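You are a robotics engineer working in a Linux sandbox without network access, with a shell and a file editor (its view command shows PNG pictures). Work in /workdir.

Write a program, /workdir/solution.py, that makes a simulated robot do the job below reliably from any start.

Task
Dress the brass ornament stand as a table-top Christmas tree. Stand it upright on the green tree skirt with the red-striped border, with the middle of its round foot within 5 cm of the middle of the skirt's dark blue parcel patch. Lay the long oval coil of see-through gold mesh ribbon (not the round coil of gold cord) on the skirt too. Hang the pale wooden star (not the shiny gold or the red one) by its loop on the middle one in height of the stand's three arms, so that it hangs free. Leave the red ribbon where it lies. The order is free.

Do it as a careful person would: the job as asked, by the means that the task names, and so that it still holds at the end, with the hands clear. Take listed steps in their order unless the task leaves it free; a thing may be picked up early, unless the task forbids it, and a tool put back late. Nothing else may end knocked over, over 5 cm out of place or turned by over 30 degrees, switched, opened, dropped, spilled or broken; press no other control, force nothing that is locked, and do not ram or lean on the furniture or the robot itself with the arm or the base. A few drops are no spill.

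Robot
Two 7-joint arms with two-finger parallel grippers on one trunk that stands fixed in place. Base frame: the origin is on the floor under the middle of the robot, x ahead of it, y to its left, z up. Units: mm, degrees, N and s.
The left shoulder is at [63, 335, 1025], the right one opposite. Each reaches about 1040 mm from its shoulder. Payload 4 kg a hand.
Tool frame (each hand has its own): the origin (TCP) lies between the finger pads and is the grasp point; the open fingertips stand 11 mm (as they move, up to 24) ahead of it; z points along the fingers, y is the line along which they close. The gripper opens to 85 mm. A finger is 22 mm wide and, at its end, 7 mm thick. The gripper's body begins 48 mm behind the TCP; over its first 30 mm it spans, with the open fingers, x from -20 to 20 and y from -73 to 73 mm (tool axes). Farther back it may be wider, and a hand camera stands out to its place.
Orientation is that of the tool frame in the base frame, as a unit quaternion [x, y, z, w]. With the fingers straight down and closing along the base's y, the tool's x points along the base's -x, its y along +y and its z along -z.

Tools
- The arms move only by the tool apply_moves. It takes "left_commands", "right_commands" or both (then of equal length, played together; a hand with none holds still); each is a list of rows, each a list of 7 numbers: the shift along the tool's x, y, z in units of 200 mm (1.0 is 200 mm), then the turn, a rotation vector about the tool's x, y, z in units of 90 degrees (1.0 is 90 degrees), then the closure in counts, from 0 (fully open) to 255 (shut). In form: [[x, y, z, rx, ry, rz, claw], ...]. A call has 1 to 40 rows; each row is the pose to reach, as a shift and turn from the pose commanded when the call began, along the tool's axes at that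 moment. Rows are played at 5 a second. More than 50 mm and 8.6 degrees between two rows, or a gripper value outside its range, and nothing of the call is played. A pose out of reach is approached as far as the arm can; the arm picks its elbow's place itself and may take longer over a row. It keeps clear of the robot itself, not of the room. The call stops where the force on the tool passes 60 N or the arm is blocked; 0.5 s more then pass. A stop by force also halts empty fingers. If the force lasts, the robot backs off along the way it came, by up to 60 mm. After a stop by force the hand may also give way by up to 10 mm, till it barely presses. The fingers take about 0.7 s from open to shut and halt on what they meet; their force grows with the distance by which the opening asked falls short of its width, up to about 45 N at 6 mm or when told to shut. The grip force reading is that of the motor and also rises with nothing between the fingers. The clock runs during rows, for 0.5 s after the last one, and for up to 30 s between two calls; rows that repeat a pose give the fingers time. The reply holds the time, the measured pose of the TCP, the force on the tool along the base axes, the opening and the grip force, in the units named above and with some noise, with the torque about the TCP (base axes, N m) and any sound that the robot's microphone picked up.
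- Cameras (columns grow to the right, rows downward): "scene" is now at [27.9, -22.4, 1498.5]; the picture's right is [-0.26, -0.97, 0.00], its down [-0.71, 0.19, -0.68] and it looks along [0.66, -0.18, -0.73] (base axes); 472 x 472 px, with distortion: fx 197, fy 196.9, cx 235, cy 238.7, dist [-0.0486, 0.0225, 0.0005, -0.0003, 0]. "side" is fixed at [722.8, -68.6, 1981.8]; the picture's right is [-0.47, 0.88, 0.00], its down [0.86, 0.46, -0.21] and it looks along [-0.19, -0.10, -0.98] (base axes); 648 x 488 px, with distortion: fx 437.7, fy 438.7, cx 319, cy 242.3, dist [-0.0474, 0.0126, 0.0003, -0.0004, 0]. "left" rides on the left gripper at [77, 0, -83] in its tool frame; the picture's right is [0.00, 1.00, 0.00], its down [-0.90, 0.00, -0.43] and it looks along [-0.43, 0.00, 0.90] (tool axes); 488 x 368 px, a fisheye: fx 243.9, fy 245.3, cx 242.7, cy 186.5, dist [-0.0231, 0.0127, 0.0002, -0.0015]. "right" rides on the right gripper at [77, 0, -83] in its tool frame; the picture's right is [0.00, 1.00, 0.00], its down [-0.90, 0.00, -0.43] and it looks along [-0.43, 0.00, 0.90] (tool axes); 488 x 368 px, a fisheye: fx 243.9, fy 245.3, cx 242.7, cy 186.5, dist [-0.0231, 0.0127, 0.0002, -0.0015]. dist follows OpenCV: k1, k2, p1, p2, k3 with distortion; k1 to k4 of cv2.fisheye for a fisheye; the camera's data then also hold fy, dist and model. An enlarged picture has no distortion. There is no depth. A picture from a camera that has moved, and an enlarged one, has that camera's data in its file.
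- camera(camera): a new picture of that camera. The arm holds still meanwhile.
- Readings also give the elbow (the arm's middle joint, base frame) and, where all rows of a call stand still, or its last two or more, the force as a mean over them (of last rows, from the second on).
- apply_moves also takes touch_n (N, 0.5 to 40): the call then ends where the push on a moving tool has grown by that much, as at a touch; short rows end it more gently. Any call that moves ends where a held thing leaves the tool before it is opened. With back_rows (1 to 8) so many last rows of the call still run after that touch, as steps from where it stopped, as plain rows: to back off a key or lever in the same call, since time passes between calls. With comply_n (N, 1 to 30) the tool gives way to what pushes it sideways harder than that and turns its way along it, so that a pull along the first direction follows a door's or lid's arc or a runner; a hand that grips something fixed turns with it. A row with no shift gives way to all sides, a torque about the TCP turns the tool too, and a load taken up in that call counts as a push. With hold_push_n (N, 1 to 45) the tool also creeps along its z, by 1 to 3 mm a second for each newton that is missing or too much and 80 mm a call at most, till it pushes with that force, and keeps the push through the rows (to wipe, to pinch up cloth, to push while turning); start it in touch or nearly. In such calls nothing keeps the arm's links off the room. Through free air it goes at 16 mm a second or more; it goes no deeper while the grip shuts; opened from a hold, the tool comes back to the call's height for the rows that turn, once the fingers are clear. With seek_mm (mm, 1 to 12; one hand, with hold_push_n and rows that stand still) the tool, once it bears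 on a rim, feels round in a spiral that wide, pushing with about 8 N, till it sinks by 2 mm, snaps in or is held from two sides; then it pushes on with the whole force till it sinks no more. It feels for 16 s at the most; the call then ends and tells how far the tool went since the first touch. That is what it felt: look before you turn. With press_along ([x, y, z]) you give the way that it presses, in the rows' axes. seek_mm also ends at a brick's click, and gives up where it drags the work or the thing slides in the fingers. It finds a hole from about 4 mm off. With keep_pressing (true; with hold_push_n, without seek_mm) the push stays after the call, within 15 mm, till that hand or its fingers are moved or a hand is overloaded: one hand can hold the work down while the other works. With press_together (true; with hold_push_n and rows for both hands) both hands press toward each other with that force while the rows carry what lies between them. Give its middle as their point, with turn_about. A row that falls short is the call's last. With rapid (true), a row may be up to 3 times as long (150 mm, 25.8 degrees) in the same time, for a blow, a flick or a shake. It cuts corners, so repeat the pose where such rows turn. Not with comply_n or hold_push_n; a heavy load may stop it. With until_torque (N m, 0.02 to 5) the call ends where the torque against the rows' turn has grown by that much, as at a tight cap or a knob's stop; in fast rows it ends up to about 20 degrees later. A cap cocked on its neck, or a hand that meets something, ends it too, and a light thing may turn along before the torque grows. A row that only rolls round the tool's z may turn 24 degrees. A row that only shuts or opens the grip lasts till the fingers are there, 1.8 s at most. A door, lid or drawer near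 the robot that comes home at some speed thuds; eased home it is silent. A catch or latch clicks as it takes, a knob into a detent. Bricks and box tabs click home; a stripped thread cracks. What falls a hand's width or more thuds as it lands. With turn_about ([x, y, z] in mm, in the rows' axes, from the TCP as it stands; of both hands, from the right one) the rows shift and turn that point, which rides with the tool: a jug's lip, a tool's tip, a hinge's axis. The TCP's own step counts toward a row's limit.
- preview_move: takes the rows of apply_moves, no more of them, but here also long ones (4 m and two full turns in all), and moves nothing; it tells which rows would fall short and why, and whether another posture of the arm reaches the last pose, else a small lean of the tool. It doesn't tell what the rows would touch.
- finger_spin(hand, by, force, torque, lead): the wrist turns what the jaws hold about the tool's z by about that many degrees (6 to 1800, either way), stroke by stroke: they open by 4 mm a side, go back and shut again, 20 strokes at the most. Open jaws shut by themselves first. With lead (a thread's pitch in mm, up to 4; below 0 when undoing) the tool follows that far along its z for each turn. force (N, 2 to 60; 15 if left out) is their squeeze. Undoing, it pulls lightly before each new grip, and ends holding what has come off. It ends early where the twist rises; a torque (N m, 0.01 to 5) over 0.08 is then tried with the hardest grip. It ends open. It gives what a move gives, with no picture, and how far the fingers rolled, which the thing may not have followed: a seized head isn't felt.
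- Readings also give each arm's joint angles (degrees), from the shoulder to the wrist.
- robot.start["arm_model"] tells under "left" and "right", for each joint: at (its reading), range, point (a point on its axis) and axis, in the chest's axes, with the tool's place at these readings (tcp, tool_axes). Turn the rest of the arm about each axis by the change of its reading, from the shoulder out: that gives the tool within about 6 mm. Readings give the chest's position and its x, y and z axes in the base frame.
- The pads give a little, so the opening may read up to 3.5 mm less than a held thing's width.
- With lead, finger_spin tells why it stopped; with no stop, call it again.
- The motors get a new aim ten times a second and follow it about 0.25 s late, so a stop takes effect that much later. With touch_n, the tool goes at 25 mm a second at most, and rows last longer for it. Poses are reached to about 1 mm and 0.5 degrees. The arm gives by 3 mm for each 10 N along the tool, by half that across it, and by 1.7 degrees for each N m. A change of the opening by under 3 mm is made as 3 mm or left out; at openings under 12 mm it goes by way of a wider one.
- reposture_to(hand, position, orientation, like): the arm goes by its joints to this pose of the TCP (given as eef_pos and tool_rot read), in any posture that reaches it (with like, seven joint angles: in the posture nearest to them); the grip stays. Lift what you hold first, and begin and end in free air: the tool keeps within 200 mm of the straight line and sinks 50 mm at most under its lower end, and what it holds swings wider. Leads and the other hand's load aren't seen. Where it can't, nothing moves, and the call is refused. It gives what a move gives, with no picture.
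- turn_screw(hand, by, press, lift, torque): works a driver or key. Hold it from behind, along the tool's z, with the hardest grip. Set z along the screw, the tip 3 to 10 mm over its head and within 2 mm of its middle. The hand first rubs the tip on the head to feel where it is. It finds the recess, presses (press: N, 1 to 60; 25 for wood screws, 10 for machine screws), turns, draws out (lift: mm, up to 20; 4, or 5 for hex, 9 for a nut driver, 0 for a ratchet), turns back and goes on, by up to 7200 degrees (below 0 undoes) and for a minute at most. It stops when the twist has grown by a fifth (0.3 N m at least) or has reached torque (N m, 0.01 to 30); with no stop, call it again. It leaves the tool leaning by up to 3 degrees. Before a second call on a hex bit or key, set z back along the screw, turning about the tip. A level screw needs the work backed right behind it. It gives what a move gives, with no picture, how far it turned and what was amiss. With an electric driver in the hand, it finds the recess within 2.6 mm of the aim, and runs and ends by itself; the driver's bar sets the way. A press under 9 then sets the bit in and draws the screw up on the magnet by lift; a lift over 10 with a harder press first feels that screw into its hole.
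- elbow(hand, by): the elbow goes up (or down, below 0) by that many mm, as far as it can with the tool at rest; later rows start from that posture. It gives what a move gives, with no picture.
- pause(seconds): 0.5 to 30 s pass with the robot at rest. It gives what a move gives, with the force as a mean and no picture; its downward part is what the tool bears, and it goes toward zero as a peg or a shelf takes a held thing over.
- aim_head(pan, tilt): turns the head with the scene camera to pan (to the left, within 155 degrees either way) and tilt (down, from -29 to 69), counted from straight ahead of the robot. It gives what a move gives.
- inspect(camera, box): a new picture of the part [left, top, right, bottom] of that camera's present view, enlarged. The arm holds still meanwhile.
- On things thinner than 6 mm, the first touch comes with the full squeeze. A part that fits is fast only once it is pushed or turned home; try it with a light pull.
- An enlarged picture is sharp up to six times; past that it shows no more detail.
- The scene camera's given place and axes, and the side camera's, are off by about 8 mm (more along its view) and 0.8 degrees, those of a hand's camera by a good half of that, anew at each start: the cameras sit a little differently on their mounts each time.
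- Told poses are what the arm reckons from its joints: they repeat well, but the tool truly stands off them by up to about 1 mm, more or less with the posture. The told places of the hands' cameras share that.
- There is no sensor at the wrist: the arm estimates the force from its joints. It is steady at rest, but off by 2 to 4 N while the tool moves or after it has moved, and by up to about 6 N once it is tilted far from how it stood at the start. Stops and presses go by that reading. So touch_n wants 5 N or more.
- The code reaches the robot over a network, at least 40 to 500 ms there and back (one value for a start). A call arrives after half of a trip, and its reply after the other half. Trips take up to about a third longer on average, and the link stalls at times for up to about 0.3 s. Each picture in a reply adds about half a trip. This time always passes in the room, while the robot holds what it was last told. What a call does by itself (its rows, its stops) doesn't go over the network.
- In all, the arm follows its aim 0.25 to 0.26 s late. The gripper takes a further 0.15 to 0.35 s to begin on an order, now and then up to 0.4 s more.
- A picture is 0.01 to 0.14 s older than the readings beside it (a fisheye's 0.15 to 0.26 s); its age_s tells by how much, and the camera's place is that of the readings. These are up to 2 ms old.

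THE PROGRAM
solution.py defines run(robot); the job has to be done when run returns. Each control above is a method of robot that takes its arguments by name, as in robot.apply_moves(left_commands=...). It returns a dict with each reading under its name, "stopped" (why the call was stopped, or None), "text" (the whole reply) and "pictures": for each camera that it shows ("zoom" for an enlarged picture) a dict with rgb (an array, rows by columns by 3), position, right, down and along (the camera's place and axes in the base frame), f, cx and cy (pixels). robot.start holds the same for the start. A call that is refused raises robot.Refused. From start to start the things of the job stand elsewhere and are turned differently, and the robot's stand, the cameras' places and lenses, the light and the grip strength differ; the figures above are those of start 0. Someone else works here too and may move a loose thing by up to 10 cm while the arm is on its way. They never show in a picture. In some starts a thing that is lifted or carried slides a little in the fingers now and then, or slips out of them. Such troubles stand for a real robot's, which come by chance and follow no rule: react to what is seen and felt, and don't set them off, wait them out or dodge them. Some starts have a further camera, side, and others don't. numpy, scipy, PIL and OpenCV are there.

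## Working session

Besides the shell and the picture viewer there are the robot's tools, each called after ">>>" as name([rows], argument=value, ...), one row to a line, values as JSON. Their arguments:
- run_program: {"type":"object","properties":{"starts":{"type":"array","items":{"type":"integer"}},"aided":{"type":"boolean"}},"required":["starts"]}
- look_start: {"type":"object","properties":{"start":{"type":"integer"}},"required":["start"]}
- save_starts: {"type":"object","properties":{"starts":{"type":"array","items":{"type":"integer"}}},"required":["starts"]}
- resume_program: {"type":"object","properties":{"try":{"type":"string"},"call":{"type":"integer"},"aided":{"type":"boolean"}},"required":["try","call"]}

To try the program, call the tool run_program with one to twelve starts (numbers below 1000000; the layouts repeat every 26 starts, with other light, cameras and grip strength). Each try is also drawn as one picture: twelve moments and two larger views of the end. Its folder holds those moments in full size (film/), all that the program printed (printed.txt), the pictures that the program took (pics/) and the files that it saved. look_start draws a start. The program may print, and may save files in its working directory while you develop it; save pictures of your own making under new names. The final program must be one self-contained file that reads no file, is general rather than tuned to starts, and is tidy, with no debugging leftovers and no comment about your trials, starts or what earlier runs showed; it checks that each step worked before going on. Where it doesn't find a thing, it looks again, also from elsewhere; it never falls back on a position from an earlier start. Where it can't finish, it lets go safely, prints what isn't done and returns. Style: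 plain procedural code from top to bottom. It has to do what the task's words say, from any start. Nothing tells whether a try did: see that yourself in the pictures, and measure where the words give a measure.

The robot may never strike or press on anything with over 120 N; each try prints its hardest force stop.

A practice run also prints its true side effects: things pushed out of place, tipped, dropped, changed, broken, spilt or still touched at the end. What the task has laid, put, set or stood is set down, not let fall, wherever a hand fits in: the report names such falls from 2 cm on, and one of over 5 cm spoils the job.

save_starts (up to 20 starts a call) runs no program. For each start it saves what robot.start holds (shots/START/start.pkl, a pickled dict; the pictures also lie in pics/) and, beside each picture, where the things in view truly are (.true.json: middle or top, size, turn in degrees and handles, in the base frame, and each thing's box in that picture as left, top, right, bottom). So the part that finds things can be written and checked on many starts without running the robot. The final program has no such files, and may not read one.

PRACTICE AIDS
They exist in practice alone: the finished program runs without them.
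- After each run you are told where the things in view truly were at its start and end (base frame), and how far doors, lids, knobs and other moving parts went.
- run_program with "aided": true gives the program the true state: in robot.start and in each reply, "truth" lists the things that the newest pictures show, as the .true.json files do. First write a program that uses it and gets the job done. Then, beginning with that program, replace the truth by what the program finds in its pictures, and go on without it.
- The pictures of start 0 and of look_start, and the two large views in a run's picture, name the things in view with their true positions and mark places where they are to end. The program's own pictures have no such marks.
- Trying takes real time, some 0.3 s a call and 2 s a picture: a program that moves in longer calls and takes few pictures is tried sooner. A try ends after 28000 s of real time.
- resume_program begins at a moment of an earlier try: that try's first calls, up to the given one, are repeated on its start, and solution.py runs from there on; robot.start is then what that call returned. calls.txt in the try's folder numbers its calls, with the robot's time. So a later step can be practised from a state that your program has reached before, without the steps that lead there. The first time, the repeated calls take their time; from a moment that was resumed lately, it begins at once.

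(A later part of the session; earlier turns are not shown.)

View /workdir/view/m1.png

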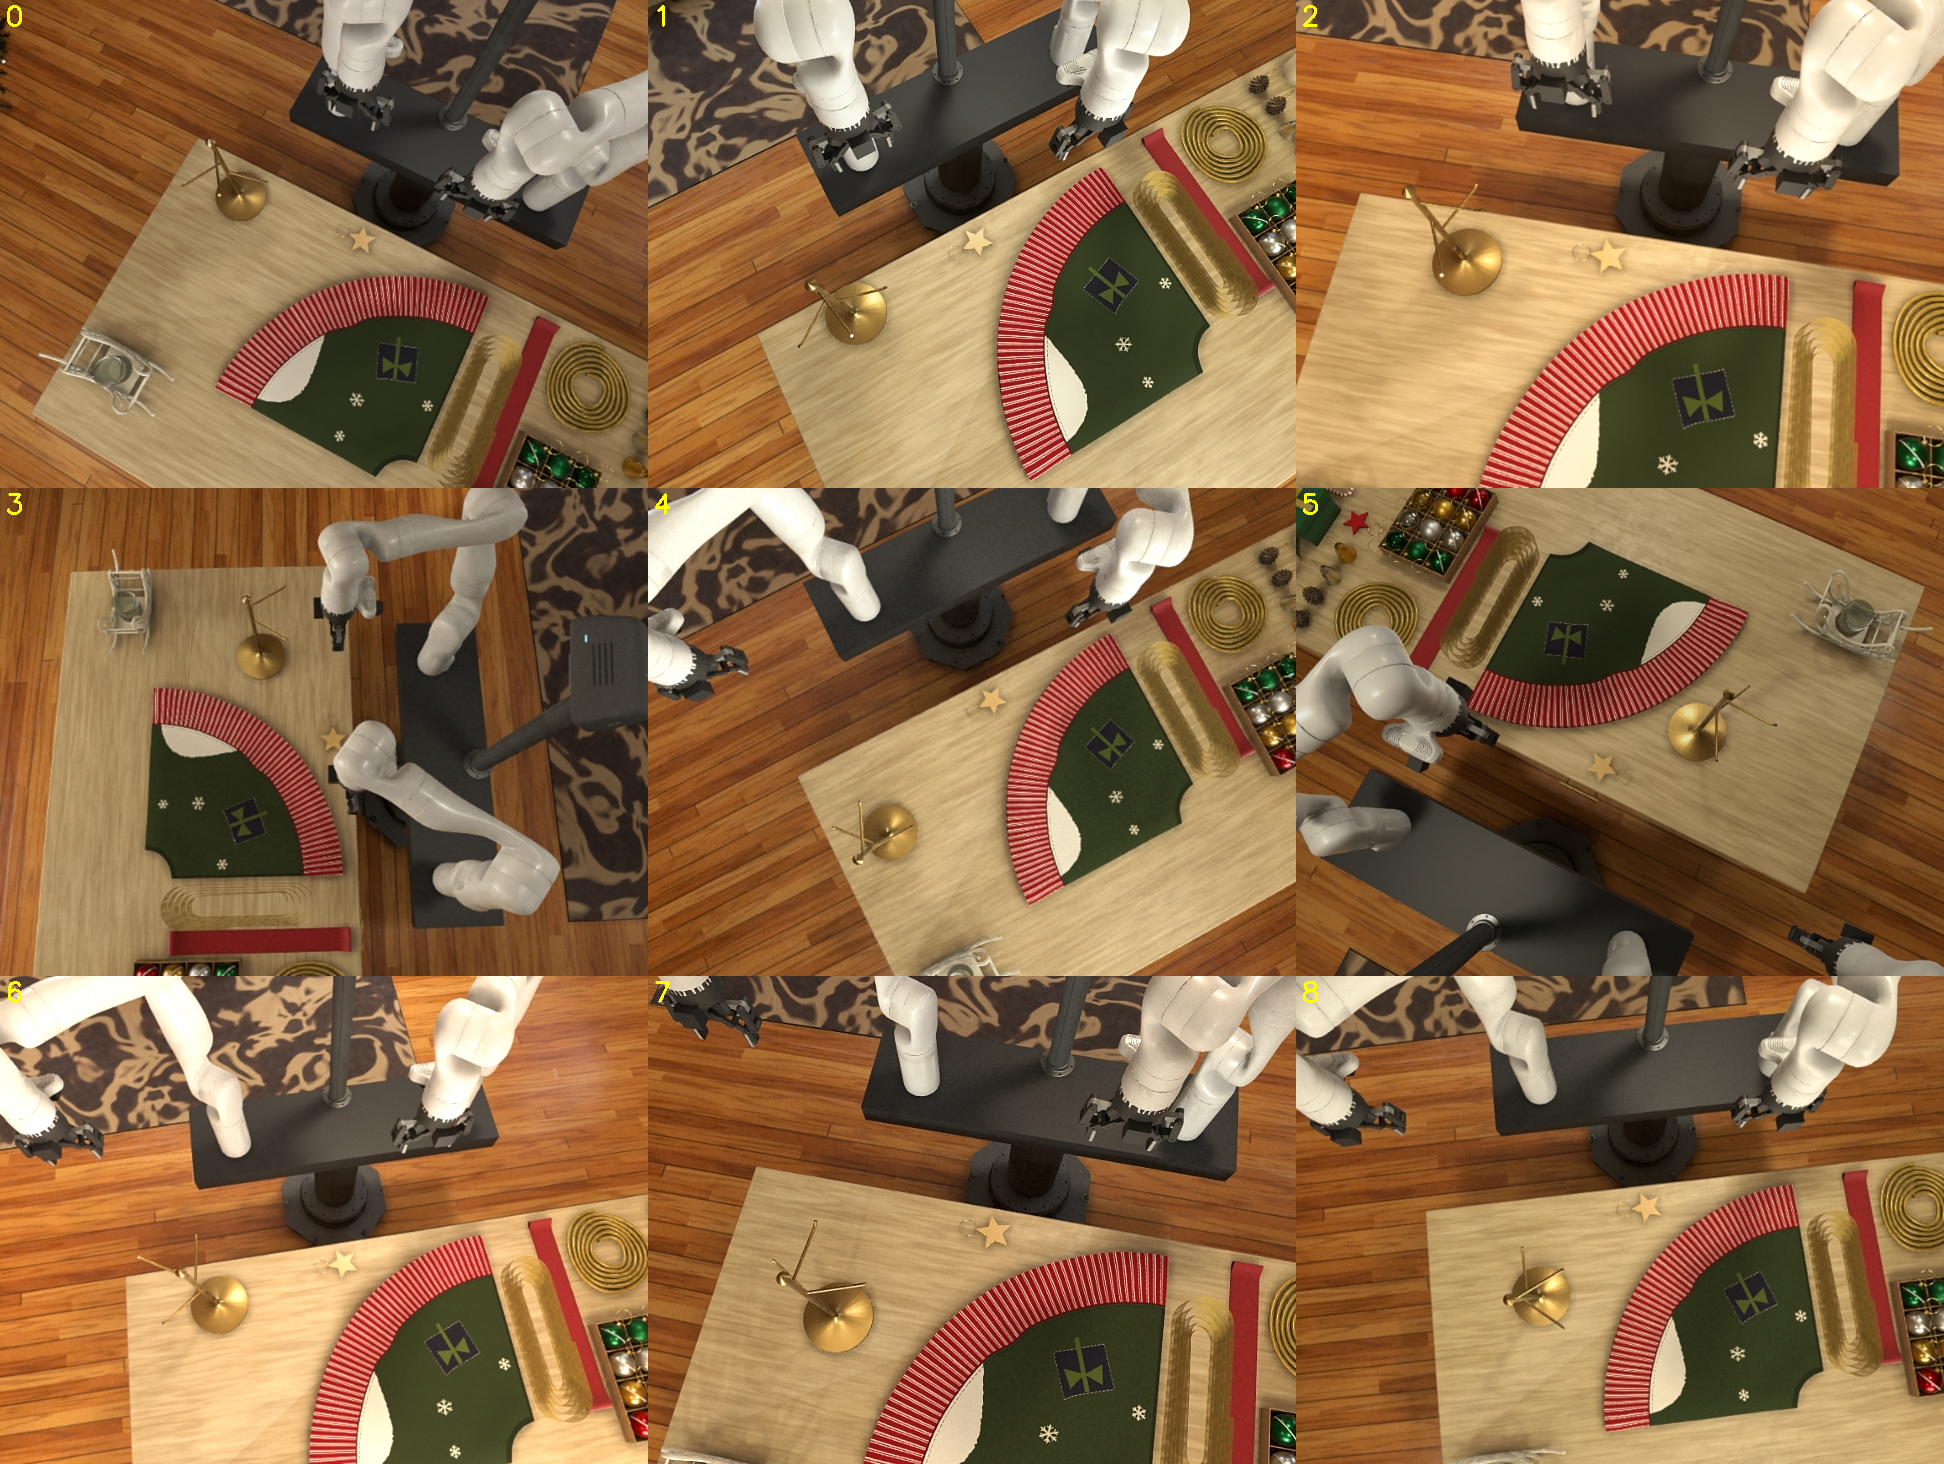

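View /workdir/view/m2.png

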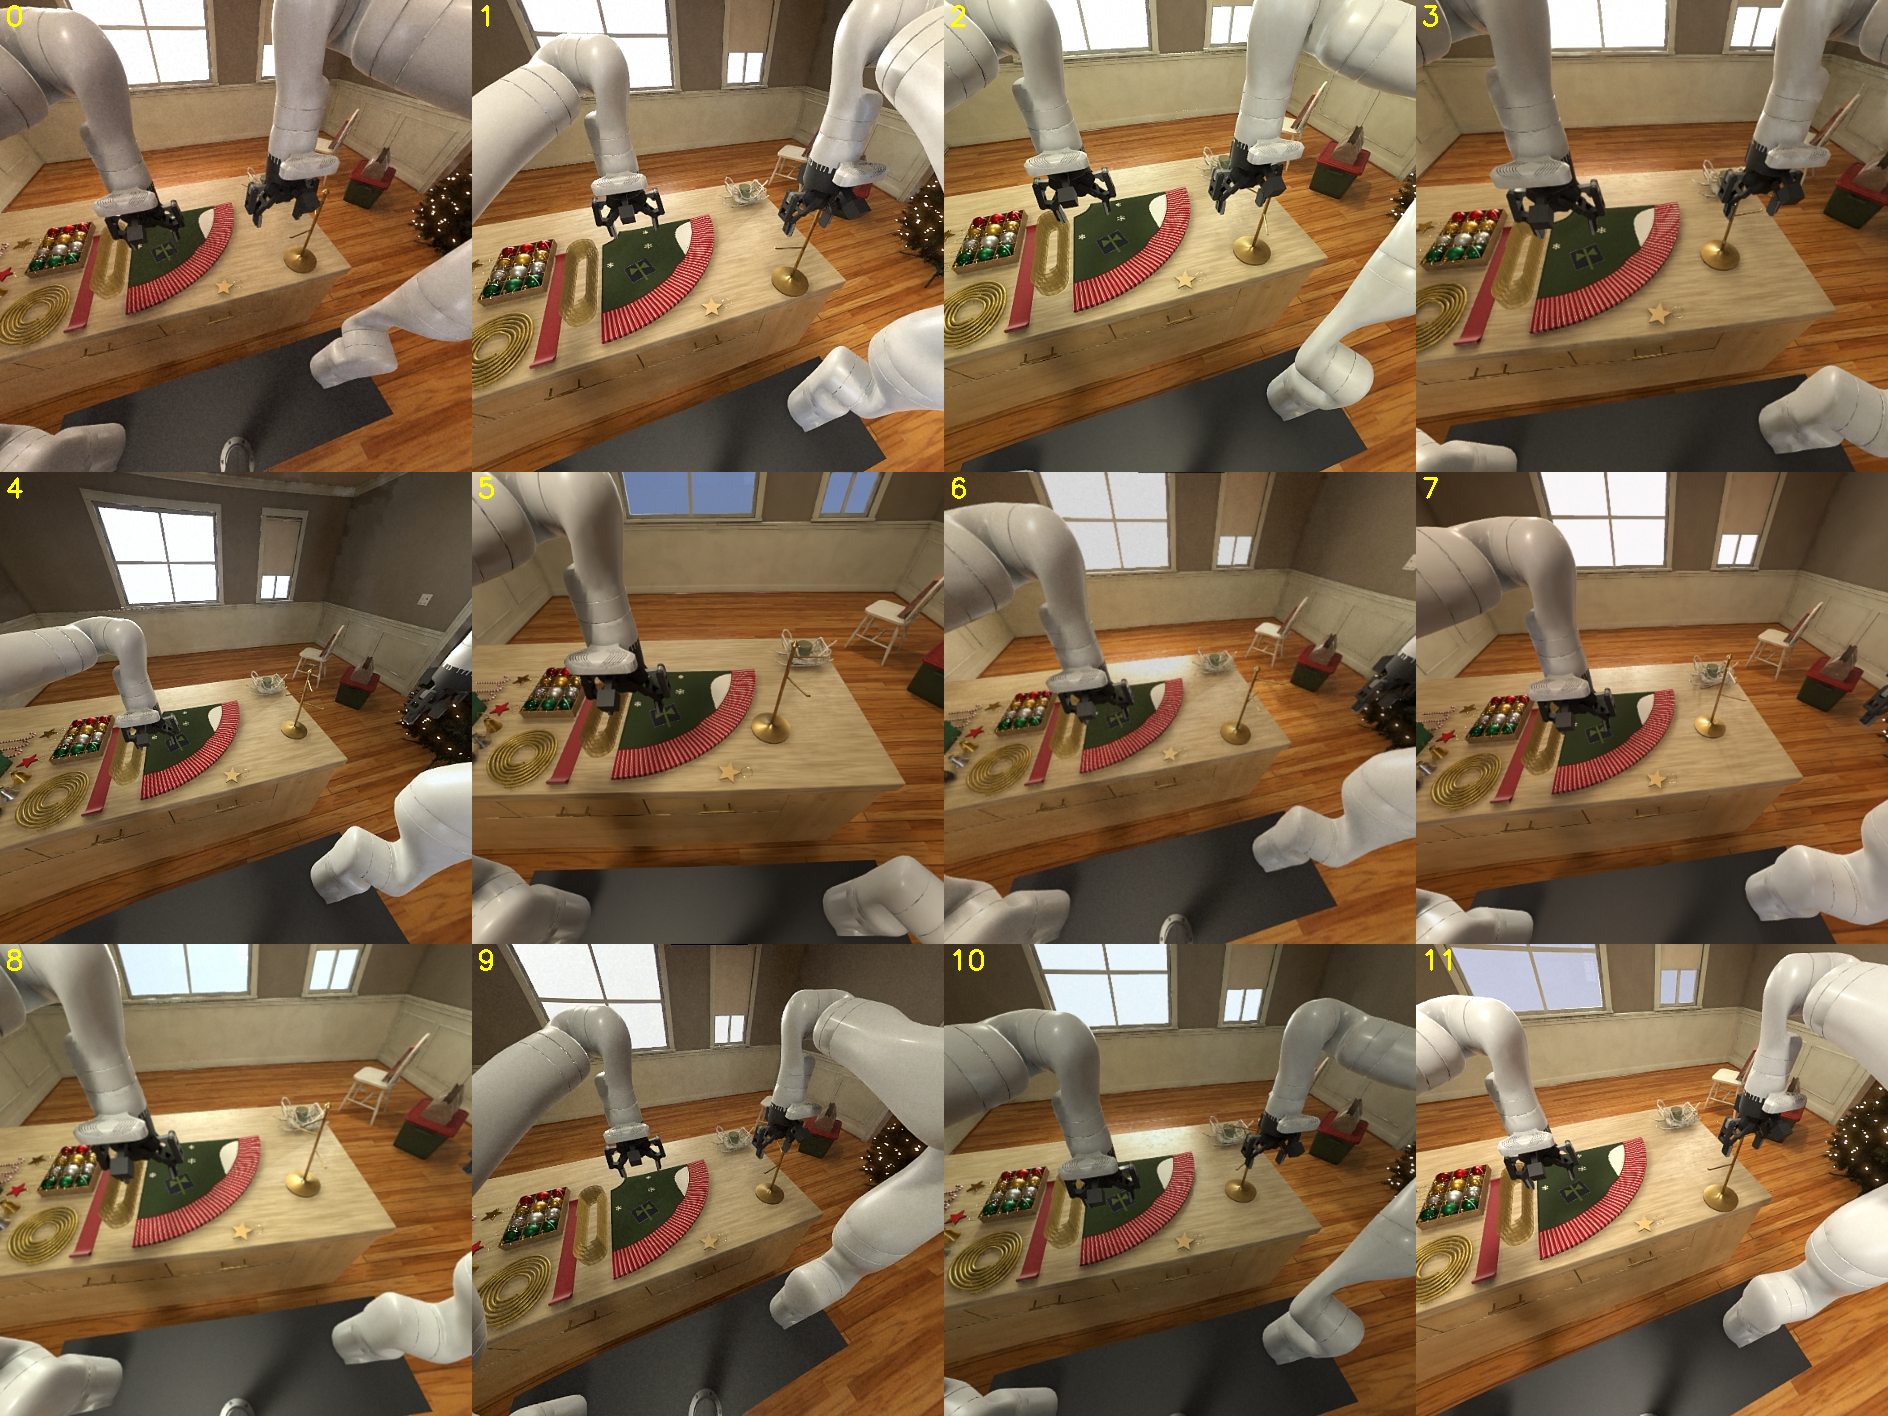

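```bash
cd /workdir; cat > dev/base.py <<'E'
import numpy as np, cv2, pickle
from scipy.spatial.transform import Rotation as Rot, Slerp

S = {}
def note(r):
    S['r'] = r
    return r
def pose(hand):
    r = S['r']
    return np.array(r[hand + '_eef_pos'], float), Rot.from_quat(r[hand + '_tool_rot']).as_matrix()
def frame(z, x):
    z = np.array(z, float); z /= np.linalg.norm(z)
    x = np.array(x, float); x = x - z * (x @ z); x /= np.linalg.norm(x)
    return np.stack([x, np.cross(z, x), z], 1)
GRIP = {'left': 0, 'right': 0}
def rows_to(hand, p, R, step=40., turn=7., grip=None):
    p0, R0 = pose(hand)
    d = R0.T @ (np.array(p, float) - p0); w = Rot.from_matrix(R0.T @ R).as_rotvec(degrees=True)
    n = int(max(1, np.ceil(np.linalg.norm(d) / step), np.ceil(np.linalg.norm(w) / turn)))
    g = GRIP[hand] if grip is None else grip
    return [[*(d * k / n / 200), *(w * k / n / 90), g] for k in range(1, n + 1)]
def move(robot, hand, p, R=None, step=40., turn=7., **kw):
    if R is None: R = pose(hand)[1]
    while True:
        rows = rows_to(hand, p, R, step, turn)
        r = note(robot.apply_moves(**{hand + '_commands': [list(map(float, x)) for x in rows[:40]]}, **kw))
        if len(rows) <= 40 or r['stopped']: break
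    q, Q = pose(hand)
    print('move', hand, np.round(p), '->', q, 'ang err %.1f' % np.degrees(Rot.from_matrix(Q.T @ R).magnitude()), r['stopped'], r[hand+'_contact_force'], r[hand + '_joint angles'], 'open', r[hand+'_opening'])
    return r
def grip(robot, hand, g):
    GRIP[hand] = g
    r = note(robot.apply_moves(**{hand + '_commands': [[0, 0, 0, 0, 0, 0, g]] * 3}))
    print('grip', hand, g, r[hand + '_opening'], r[hand + '_grip_force'], r[hand+'_contact_force'])
    return r
def project(c, P):
    P = np.asarray(P, float) - c['position']
    x, y, z = P @ c['right'], P @ c['down'], P @ c['along']
    k = c.get('dist')
    if c.get('model') == 'fisheye':
        r = np.hypot(x, y) + 1e-12; t = np.arctan2(r, z); t2 = t * t
        s = t * (1 + t2 * (k[0] + t2 * (k[1] + t2 * (k[2] + t2 * k[3])))) / r
        u, v = x * s, y * s
    else:
        u, v = x / z, y / z
        if k is not None:
            r2 = u * u + v * v; s = 1 + r2 * (k[0] + r2 * (k[1] + r2 * k[4]))
            u, v = u * s + 2 * k[2] * u * v + k[3] * (r2 + 2 * u * u), v * s + k[2] * (r2 + 2 * v * v) + 2 * k[3] * u * v
    return np.stack([c['cx'] + c['f'] * u, c['cy'] + c.get('fy', c['f']) * v], -1)
def truth(r, name):
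    for t in r.get('truth', []):
        if t['name'] == name: return t
E
cat > dev/ex1.py <<'E'
def run(robot):
    r = note(robot.start)
    print(r.get('truth'))
    T = {t['name']: t for t in r['truth']}
    star = np.array(T['wooden star ornament']['centre'])
    D = frame([0,0,-1],[-1,0,0])
    log = []
    def shot(cam, box=None):
        r = robot.inspect(camera=cam, box=box) if box else robot.camera(camera=cam)
        print(r['text']); print({k:{a:(b if a!='rgb' else b.shape) for a,b in v.items()} for k,v in r['pictures'].items()})
        log.append(r)
        return list(r['pictures'].values())[0]
    r = move(robot, 'right', star + [0, -20, 130], D)
    print(r['text'], list(r['pictures']))
    c = shot('right')
    u, v = project(c, star)
    shot('right', [int(u-90), int(v-70), int(u+90), int(v+70)])
    shot('right', [int(u-70), int(v-25), int(u-10), int(v+25)])
    # side look at the stand
    st = np.array(T['brass ornament stand']['centre'])
    move(robot, 'right', [430, -100, 1000], D)
    R = frame([0.2,-1,-0.0],[0,0,-1])
    move(robot, 'right', [440, -150, 930], R)
    c = shot('right')
    u, v = project(c, st + [0,0,100])
    shot('right', [int(u-110), max(0,int(v-110)), int(u+110), int(v+110)])
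    rb = np.array(T['gold wired mesh ribbon']['centre'])
    move(robot, 'left', rb + [-80, 0, 200], D)
    c = shot('left')
    shot('left', [160, 100, 330, 300])
    shot('side', [170,120,290,230])
    shot('scene', [270,170,350,280])
    pickle.dump(log, open('log.pkl','wb'))
E
cat dev/base.py dev/ex1.py > solution.py
```

```text
(no output)
```

>>> run_program(starts=[0], aided=true)

```text
start 0: the program crashed; ended at 10 s after 8 calls; force stops 0; side effects: none; picture: runs/003_start0/film.png
truly, at the start (base frame, mm): brass ornament stand middle [489.0, -442.0, 952.0], turned -144.0 degrees; tree skirt middle [726.0, 65.0, 766.0], its own corners [[579.0, -86.0, 771.0], [580.0, -86.0, 776.0], [579.0, -86.0, 762.0], [579.0, -86.0, 767.0]], 26% lying open; gold wired mesh ribbon middle [708.0, 381.0, 792.0], its own corners [[570.0, 375.0, 760.0], [570.0, 375.0, 823.0], [731.0, 442.0, 823.0], [731.0, 442.0, 760.0]], 14% lying open; wooden star ornament middle [430.0, -103.0, 764.0], turned 180.0 degrees; middle arm of the stand top [536.0, -486.0, 1022.0], turned 61.0 degrees
truly, at the end (base frame, mm): brass ornament stand middle [489.0, -442.0, 952.0], turned -144.0 degrees; tree skirt middle [726.0, 65.0, 766.0], its own corners [[579.0, -86.0, 771.0], [580.0, -86.0, 776.0], [579.0, -86.0, 762.0], [579.0, -86.0, 767.0]], 26% lying open; gold wired mesh ribbon middle [708.0, 381.0, 792.0], its own corners [[570.0, 375.0, 760.0], [570.0, 375.0, 823.0], [731.0, 442.0, 823.0], [731.0, 442.0, 760.0]], 14% lying open; wooden star ornament middle [430.0, -103.0, 764.0], turned 180.0 degrees; middle arm of the stand top [536.0, -486.0, 1022.0], turned 61.0 degrees; right back drawer middle [554.0, -42.0, 584.0], slid to 0.0 (shut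 0.0, open 320.0)
truly, parts that move: right back drawer slides from 0 (shut) to 320 (open) mm: 0 at the start, 0 to 0 on the way, 0 at the end
9] []
taken
{'right': {'position': array([ 353.9, -124.1,  976.9]), 'right': array([ 0.0018,  1.    , -0.0022]), 'down': array([ 9.031e-01, -7.000e-04,  4.294e-01]), 'along': array([ 0.4294, -0.0028, -0.9031]), 'f': 243.9, 'cx': 242.7, 'cy': 186.5, 'fy': 245.3, 'dist': array([-0.0231,  0.0127,  0.0002, -0.0015]), 'model': 'fisheye', 'age_s': 0.234, 'rgb': (368, 488, 3)}}
2.40 times; it has an f, cx and cy of its own
{'zoom': {'position': array([ 353.8, -124.2,  976.9]), 'right': array([ 0.0017,  1.    , -0.0018]), 'down': array([ 9.030e-01, -8.000e-04,  4.296e-01]), 'along': array([ 0.4296, -0.0024, -0.903 ]), 'f': 585.2, 'cx': 174.1, 'cy': 317.0, 'age_s': 0.242, 'rgb': (488, 488, 3)}}
7.46 times; it has an f, cx and cy of its own
{'zoom': {'position': array([ 353.9, -124.2,  977. ]), 'right': array([ 0.0017,  1.    , -0.0017]), 'down': array([ 9.029e-01, -8.000e-04,  4.298e-01]), 'along': array([ 0.4298, -0.0022, -0.9029]), 'f': 1820.4, 'cx': 373.0, 'cy': 438.5, 'age_s': 0.24, 'rgb': (488, 488, 3)}}
move right [ 430 -100 1000] -> [ 429.5 -100.8 1001.8] ang err 0.5 None [1.1, -0.6, -0.1] [51.7, 20.1, 28.0, 92.2, -9.9, 69.7, 158.5] open 85.1
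move right [ 440 -150  930] -> [ 432.1 -111.5  984.7] ang err 87.2 None [-0.5, 0.7, -0.2] [18.1, 25.1, -39.8, 97.4, 39.6, 72.8, 94.4] open 85.1
taken
{'right': {'position': array([ 339.9,  -75.1, 1036.5]), 'right': array([ 0.2751,  0.94  , -0.2016]), 'down': array([ 0.722 , -0.0634,  0.6889]), 'along': array([ 0.6348, -0.335 , -0.6962]), 'f': 243.9, 'cx': 242.7, 'cy': 186.5, 'fy': 245.3, 'dist': array([-0.0231,  0.0127,  0.0002, -0.0015]), 'model': 'fisheye', 'age_s': 0.215, 'rgb': (368, 488, 3)}}
Traceback (most recent call last):
  File "solution.py", line 78, in run
    shot('right', [int(u-110), max(0,int(v-110)), int(u+110), int(v+110)])
    ~~~~^^^^^^^^^^^^^^^^^^^^^^^^^^^^^^^^^^^^^^^^^^^^^^^^^^^^^^^^^^^^^^^^^^
  File "solution.py", line 61, in shot
    r = robot.inspect(camera=cam, box=box) if box else robot.camera(camera=cam)
        ~~~~~~~~~~~~~^^^^^^^^^^^^^^^^^^^^^
Refused: -90 is not a number from 0 to 488
```

```bash
cd /workdir; ls -R runs/003_start0; cat runs/003_start0/calls.txt; cut -c1-400 runs/003_start0/printed.txt | head -40
```

```text
runs/003_start0:
calls.txt
film
film.png
pics
printed.txt
solution.py

runs/003_start0/film:
00_0s.png
01_0s.png
02_0s.png
03_5s.png
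04_5s.png
05_5s.png
06_5s.png
07_5s.png
08_5s.png
09_10s.png
10_10s.png
11_10s.png

runs/003_start0/pics:
000_left.json
000_left.png
000_right.json
000_right.png
000_scene.json
000_scene.png
000_side.json
000_side.png
002_right.json
002_right.png
003_zoom.json
003_zoom.png
004_zoom.json
004_zoom.png
008_right.json
008_right.png
1 2.5 s apply_moves
2 2.8 s camera
3 3.2 s inspect
4 3.6 s inspect
5 5.1 s apply_moves
6 9.5 s apply_moves
7 9.8 s camera
[{'name': 'brass ornament stand', 'centre': [489.0, -442.0, 952.0], 'size': [185.0, 201.0, 385.0], 'yaw': -144.0, 'tilt': 0, 'foot_top_z': [760.0, 1145.0]}, {'name': 'tree skirt', 'centre': [726.0, 65.0, 766.0], 'corners': [[579.0, -86.0, 762.0], [974.0, -250.0, 763.0], [895.0, 309.0, 762.0], [415.0, 310.0, 762.0]], 'top_z': 776.0, 'own_corners': [[579.0, -86.0, 771.0], [580.0, -86.0, 776.0], [579
move right [ 430. -123.  894.] -> [ 430.  -122.6  892.7] ang err 0.3 None [2.1, -0.1, 0.1] [47.4, 27.0, 25.7, 104.6, -14.4, 51.9, 164.7] open 85.1
t: 2.5
left_eef_pos: [368.1, 76.4, 1167.9]
left_tool_rot: [0.001, 1.0, 0.0, 0.0]
left_contact_force: [1.0, -0.5, 0.8]
left_ft_torque: [0.1, 0.17, -0.01]
left_opening: 85.1
left_grip_force: 0.1
left_joint angles: [31.0, 12.4, -11.2, 70.3, 2.4, 97.5, 138.4]
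left_elbow: [139.9, 289.1, 1436.1]
right_eef_pos: [430.0, -122.6, 892.7]
right_tool_rot: [0.001, 1.0, -0.002, -0.002]
right_contact_force: [2.1, -0.1, 0.1]
right_ft_torque: [0.05, 0.25, 0.01]
right_opening: 85.1
right_grip_force: 0.0
right_joint angles: [47.4, 27.0, 25.7, 104.6, -14.4, 51.9, 164.7]
right_elbow: [195.0, -192.0, 1398.0]
right joints allow a turn about the tool's z of: [360.0, -90.0]
chest position: [0.0, 0.1, 1025.0]
chest axes: [[1.0, 0.0, 0.0], [0.0, 1.0, 0.0], [0.0, 0.0, 1.0]]
head pan, tilt: [-14.9, 46.9] []
taken
{'right': {'position': array([ 353.9, -124.1,  976.9]), 'right': array([ 0.0018,  1.    , -0.0022]), 'down': array([ 9.031e-01, -7.000e-04,  4.294e-01]), 'along': array([ 0.4294, -0.0028, -0.9031]), 'f': 243.9, 'cx': 242.7, 'cy': 186.5, 'fy': 245.3, 'dist': array([-0.0231,  0.0127,  0.0002, -0.0015]), 'model': 'fisheye', 'age_s': 0.234, 'rgb': (368, 488, 3)}}
2.40 times; it has an f, cx and cy of its own
{'zoom': {'position': array([ 353.8, -124.2,  976.9]), 'right': array([ 0.0017,  1.    , -0.0018]), 'down': array([ 9.030e-01, -8.000e-04,  4.296e-01]), 'along': array([ 0.4296, -0.0024, -0.903 ]), 'f': 585.2, 'cx': 174.1, 'cy': 317.0, 'age_s': 0.242, 'rgb': (488, 488, 3)}}
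7.46 times; it has an f, cx and cy of its own
{'zoom': {'position': array([ 353.9, -124.2,  977. ]), 'right': array([ 0.0017,  1.    , -0.0017]), 'down': array([ 9.029e-01, -8.000e-04,  4.298e-01]), 'along': array([ 0.4298, -0.0022, -0.9029]), 'f': 1820.4, 'cx': 373.0, 'cy': 438.5, 'age_s': 0.24, 'rgb': (488, 488, 3)}}
move right [ 430 -100 1000] -> [ 429.5 -100.8 1001.8] ang err 0.5 None [1.1, -0.6, -0.1] [51.7, 20.1, 28.0, 92.2, -9.9, 69.7, 158.5] open 85.1
move right [ 440 -150  930] -> [ 432.1 -111.5  984.7] ang err 87.2 None [-0.5, 0.7, -0.2] [18.1, 25.1, -39.8, 97.4, 39.6, 72.8, 94.4] open 85.1
taken
{'right': {'position': array([ 339.9,  -75.1, 1036.5]), 'right': array([ 0.2751,  0.94  , -0.2016]), 'down': array([ 0.722 , -0.0634,  0.6889]), 'along': array([ 0.6348, -0.335 , -0.6962]), 'f': 243.9, 'cx': 242.7, 'cy': 186.5, 'fy': 245.3, 'dist': array([-0.0231,  0.0127,  0.0002, -0.0015]), 'model': 'fisheye', 'age_s': 0.215, 'rgb': (368, 488, 3)}}
Traceback (most recent call last):
  File "solution.py", line 78, in run
    shot('right', [int(u-110), max(0,int(v-110)), int(u+110), int(v+110)])
```

```bash
cd /workdir; cat > dev/cat.py <<'E'
import sys, numpy as np, cv2
from PIL import Image
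out=sys.argv[1]; nc=int(sys.argv[2]); fs=sys.argv[3:]
ims=[np.array(Image.open(f).convert('RGB')) for f in fs]
H=max(i.shape[0] for i in ims);W=max(i.shape[1] for i in ims)
nr=(len(ims)+nc-1)//nc
M=np.zeros((nr*H,nc*W,3),np.uint8)
for k,im in enumerate(ims):
    cv2.putText(im,fs[k].split('/')[-1][:-4],(5,15),0,0.5,(0,255,255),1)
    M[k//nc*H:k//nc*H+im.shape[0],k%nc*W:k%nc*W+im.shape[1]]=im
Image.fromarray(M).save('view/'+out+'.png'); print(M.shape)
E
python3 dev/cat.py a 3 runs/003_start0/pics/00[234]*.png
```

```text
(488, 1464, 3)
```

View /workdir/view/a.png

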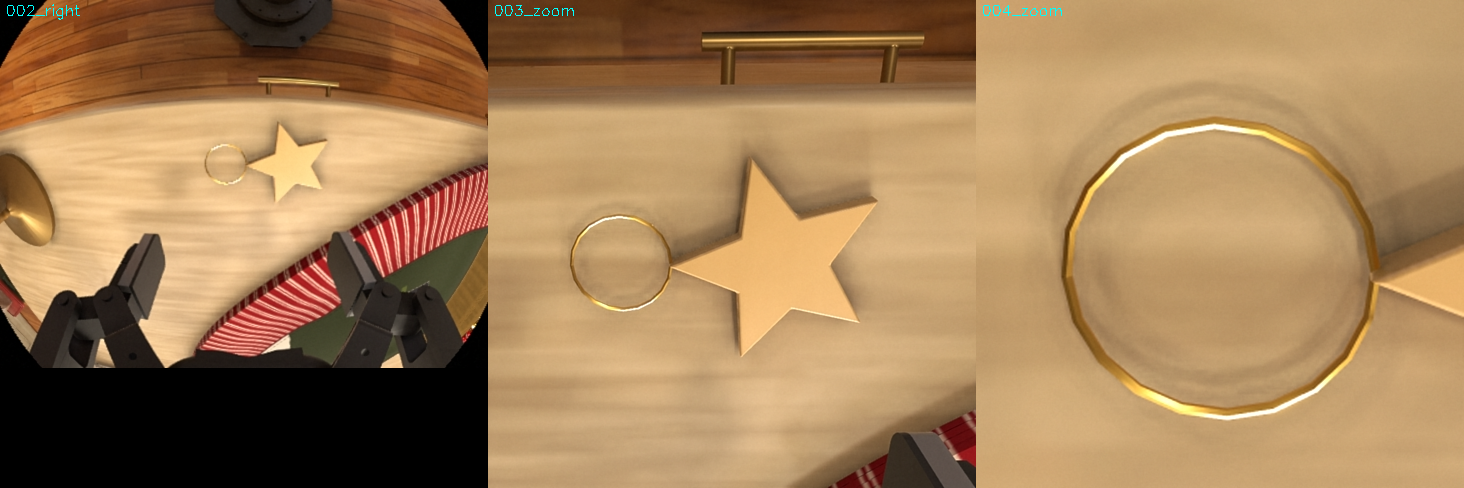

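```bash
cd /workdir; cat > dev/kin.py <<'E'
import numpy as np, pickle
from scipy.spatial.transform import Rotation as Rot
s=pickle.load(open('/workdir/shots/0/start.pkl','rb'))
M=s['arm_model']; CH=np.array([0,0,1025.])
def rotm(a,t):
    K=np.array([[0,-a[2],a[1]],[a[2],0,-a[0]],[-a[1],a[0],0]])
    return np.eye(3)+np.sin(t)*K+(1-np.cos(t))*K@K
def fk(hand,q):
    m=M[hand]; R=np.eye(3); t=np.zeros(3); pts=[];ax=[]
    for i in range(7):
        a=np.array(m['axis'][i]); a=a/np.linalg.norm(a); p=np.array(m['point'][i])
        pts.append(R@p+t+CH); ax.append(R@a)
        Ri=rotm(a,np.radians(q[i]-m['at'][i]))
        t=t+R@(p-Ri@p); R=R@Ri
    return R@np.array(m['tcp'])+t+CH, R@np.array(m['tool_axes']).T, np.array(pts), np.array(ax)
if __name__=='__main__':
    np.set_printoptions(precision=1,suppress=True)
    for q in ([47.4, 27.0, 25.7, 104.6, -14.4, 51.9, 164.7],[18.1, 25.1, -39.8, 97.4, 39.6, 72.8, 94.4],[0]*7):
        for h in('right','left'):
            p,R,P,A=fk(h,q); print(h,p,Rot.from_matrix(R).as_quat().round(3)); 
            if q[0]==0: print(P,A,R)
E
python3 dev/kin.py
cat > dev/ex1.py <<'E'
def run(robot):
    r = note(robot.start)
    T = {t['name']: t for t in r['truth']}
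    star = np.array(T['wooden star ornament']['centre'])
    D = frame([0,0,-1],[-1,0,0])
    log = []
    def shot(cam, box=None):
        r = robot.inspect(camera=cam, box=box) if box else robot.camera(camera=cam)
        log.append(r)
        return list(r['pictures'].values())[0]
    def zoomat(cam, c, P, h):
        u, v = project(c, P); H, W = c['rgb'].shape[:2]
        u = min(max(u, h), W - h); v = min(max(v, h), H - h)
        return shot(cam, [int(u-h), int(v-h), int(u+h), int(v+h)])
    rb = np.array(T['gold wired mesh ribbon']['centre'])
    move(robot, 'left', rb + [-80, 0, 200], D)
    c = shot('left')
    zoomat('left', c, rb, 110)
    zoomat('left', c, rb + [-120,0,0], 60)
    st = np.array(T['brass ornament stand']['centre'])
    move(robot, 'right', [430, -100, 1050], D)
    R = frame([0.3,-1,-0.4],[0,0,1])
    print(robot.preview_move(right_commands=[list(map(float,x)) for x in rows_to('right',[440, -170, 1000], R)])['text'])
    R = frame([0.3,-1,-0.1],[0,0,-1])
    r = move(robot, 'right', [440, -170, 950], R)
    print(r['text'])
    c = shot('right')
    zoomat('right', c, st + [0,0,100], 90)
    zoomat('right', c, st + [0,0,-120], 70)
    zoomat('right', c, np.array(T['middle arm of the stand']['top']), 35)
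    shot('side', [170,120,290,240])
    shot('scene', [260,170,370,280])
    pickle.dump(log, open('log.pkl','wb'))
E
cat dev/base.py dev/ex1.py > solution.py
```

```text
right [ 429.7 -122.5  892.9] [ 0.  1. -0. -0.]
left [429.6 122.5 892.8] [-0.  1.  0. -0.]
right [ 432.  -111.2  984.7] [ 0.1  1.  -0.1  0.1]
left [432.1 111.3 984.6] [-0.1  1.   0.1  0.1]
right [  59.9 -328.7 2069.6] [-0. -0.  1. -0.]
[[  60.  -330.   896.6]
 [  60.  -335.3 1025. ]
 [  60.  -341.8 1235.4]
 [  59.9 -335.3 1445.8]
 [  60.  -329.1 1654.2]
 [  59.9 -328.9 1760.1]
 [  59.9 -328.7 1927.6]] [[ 0.  0.  1.]
 [-0.  1.  0.]
 [-0.  0. -1.]
 [-0.  1.  0.]
 [ 0.  0. -1.]
 [-0.  1.  0.]
 [ 0.  0. -1.]] [[-1.  0. -0.]
 [-0. -1. -0.]
 [-0. -0.  1.]]
left [  60.   328.7 2069.7] [-0. -0.  1. -0.]
[[  60.   330.   896.6]
 [  60.   335.4 1025. ]
 [  60.   341.8 1235.4]
 [  59.9  335.4 1445.8]
 [  59.9  329.  1654.2]
 [  60.   328.8 1760.2]
 [  60.   328.7 1927.6]] [[ 0.  0. -1.]
 [ 0.  1.  0.]
 [-0. -0.  1.]
 [-0.  1.  0.]
 [-0. -0.  1.]
 [ 0.  1. -0.]
 [-0. -0.  1.]] [[-1.  0. -0.]
 [-0. -1. -0.]
 [-0. -0.  1.]]
```

>>> run_program(starts=[0], aided=true)

```text
start 0: the program ran to its end; ended at 13 s after 13 calls; force stops 0; side effects: none; picture: runs/004_start0/film.png
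truly, at the start (base frame, mm): brass ornament stand middle [489.0, -442.0, 952.0], turned -144.0 degrees; tree skirt middle [726.0, 65.0, 766.0], its own corners [[579.0, -86.0, 771.0], [580.0, -86.0, 776.0], [579.0, -86.0, 762.0], [579.0, -86.0, 767.0]], 26% lying open; gold wired mesh ribbon middle [708.0, 381.0, 792.0], its own corners [[570.0, 375.0, 760.0], [570.0, 375.0, 823.0], [731.0, 442.0, 823.0], [731.0, 442.0, 760.0]], 14% lying open; wooden star ornament middle [430.0, -103.0, 764.0], turned 180.0 degrees; middle arm of the stand top [536.0, -486.0, 1022.0], turned 61.0 degrees
truly, at the end (base frame, mm): brass ornament stand middle [489.0, -442.0, 952.0], turned -144.0 degrees; tree skirt middle [726.0, 65.0, 766.0], its own corners [[579.0, -86.0, 771.0], [580.0, -86.0, 776.0], [579.0, -86.0, 762.0], [579.0, -86.0, 767.0]], 26% lying open; gold wired mesh ribbon middle [708.0, 381.0, 792.0], its own corners [[570.0, 375.0, 760.0], [570.0, 375.0, 823.0], [731.0, 442.0, 823.0], [731.0, 442.0, 760.0]], 14% lying open; wooden star ornament middle [430.0, -103.0, 764.0], turned 180.0 degrees; middle arm of the stand top [536.0, -486.0, 1022.0], turned 61.0 degrees; red ribbon middle [646.0, 481.0, 762.0], its own corners [[875.0, 512.0, 767.0], [875.0, 449.0, 767.0], [413.0, 449.0, 762.0], [413.0, 512.0, 762.0]], 38% lying open; banded green bauble middle [718.0, 575.0, 798.0], turned -135.0 degrees; banded silver bauble middle [789.0, 575.0, 798.0], turned -135.0 degrees; matte green bauble middle [718.0, 646.0, 798.0], turned -135.0 degrees; banded gold bauble middle [859.0, 575.0, 798.0], turned -135.0 degrees; matte silver bauble middle [789.0, 646.0, 798.0], turned -135.0 degrees; gold cord garland middle [514.0, 647.0, 765.0]; shiny green bauble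 middle [718.0, 716.0, 798.0], turned -135.0 degrees; divided bauble box middle [840.0, 630.0, 780.0], turned 180.0 degrees; matte gold bauble middle [859.0, 646.0, 798.0], turned -135.0 degrees; right back drawer middle [554.0, -42.0, 584.0], slid to 0.0 (shut 0.0, open 320.0)
truly, parts that move: right back drawer slides from 0 (shut) to 320 (open) mm: 0 at the start, 0 to 0 on the way, 0 at the end
move left [628. 381. 992.] -> [627.9 382.  992.2] ang err 0.3 None [0.1, -1.6, 1.3] [-16.7, 40.6, -24.2, 60.7, 15.5, 81.7, 175.6] open 85.1
move right [ 430 -100 1050] -> [ 430.3  -99.5 1049.4] ang err 0.3 None [2.4, 0.7, 0.6] [57.4, 19.8, 36.6, 85.0, -11.7, 79.4, 159.7] open 85.1
right hand would fall short: row 12, 13, 14, 15, 16, 17, 18 (row 12: joint 6, 7 at its end (1 is at the shoulder); short by 5.0 mm and 9.0 degrees; another posture of the arm reaches the last pose)
move right [ 440 -170  950] -> [ 440.9 -169.5  950. ] ang err 0.5 None [-2.2, -1.5, -2.5] [88.7, 74.7, 60.7, 87.7, 17.1, 80.7, 62.8] open 85.1
t: 10.4
left_eef_pos: [627.7, 381.4, 991.7]
left_tool_rot: [0.001, 1.0, 0.0, 0.0]
left_contact_force: [0.6, -1.0, -2.4]
left_ft_torque: [0.13, 0.11, -0.19]
left_opening: 85.1
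left_grip_force: 0.1
left_joint angles: [-16.5, 40.4, -24.0, 61.1, 15.5, 81.4, 175.5]
left_elbow: [318.1, 413.2, 1346.9]
right_eef_pos: [440.9, -169.5, 950.0]
right_tool_rot: [0.442, 0.595, -0.398, 0.541]
right_contact_force: [-2.2, -1.5, -2.5]
right_ft_torque: [-0.05, 0.02, 0.5]
right_opening: 85.1
right_grip_force: 0.1
right_joint angles: [88.7, 74.7, 60.7, 87.7, 17.1, 80.7, 62.8]
right_elbow: [78.0, 77.0, 1131.0]
right joints allow a turn about the tool's z of: [250.0, -150.0]
chest position: [0.0, 0.1, 1025.0]
chest axes: [[1.0, 0.0, 0.0], [0.0, 1.0, 0.0], [0.0, 0.0, 1.0]]
head pan, tilt: [-14.9, 46.9]
```

```bash
cd /workdir; ls runs/004_start0/pics; python3 dev/cat.py a 3 $(ls runs/004_start0/pics/*.png | grep -v /000_)
```

```text
000_left.json
000_left.png
000_right.json
000_right.png
000_scene.json
000_scene.png
000_side.json
000_side.png
002_left.json
002_left.png
003_zoom.json
003_zoom.png
004_zoom.json
004_zoom.png
009_right.json
009_right.png
010_zoom.json
010_zoom.png
012_zoom.json
012_zoom.png
013_zoom.json
013_zoom.png
014_zoom.json
014_zoom.png
015_zoom.json
015_zoom.png
(1464, 1944, 3)
```

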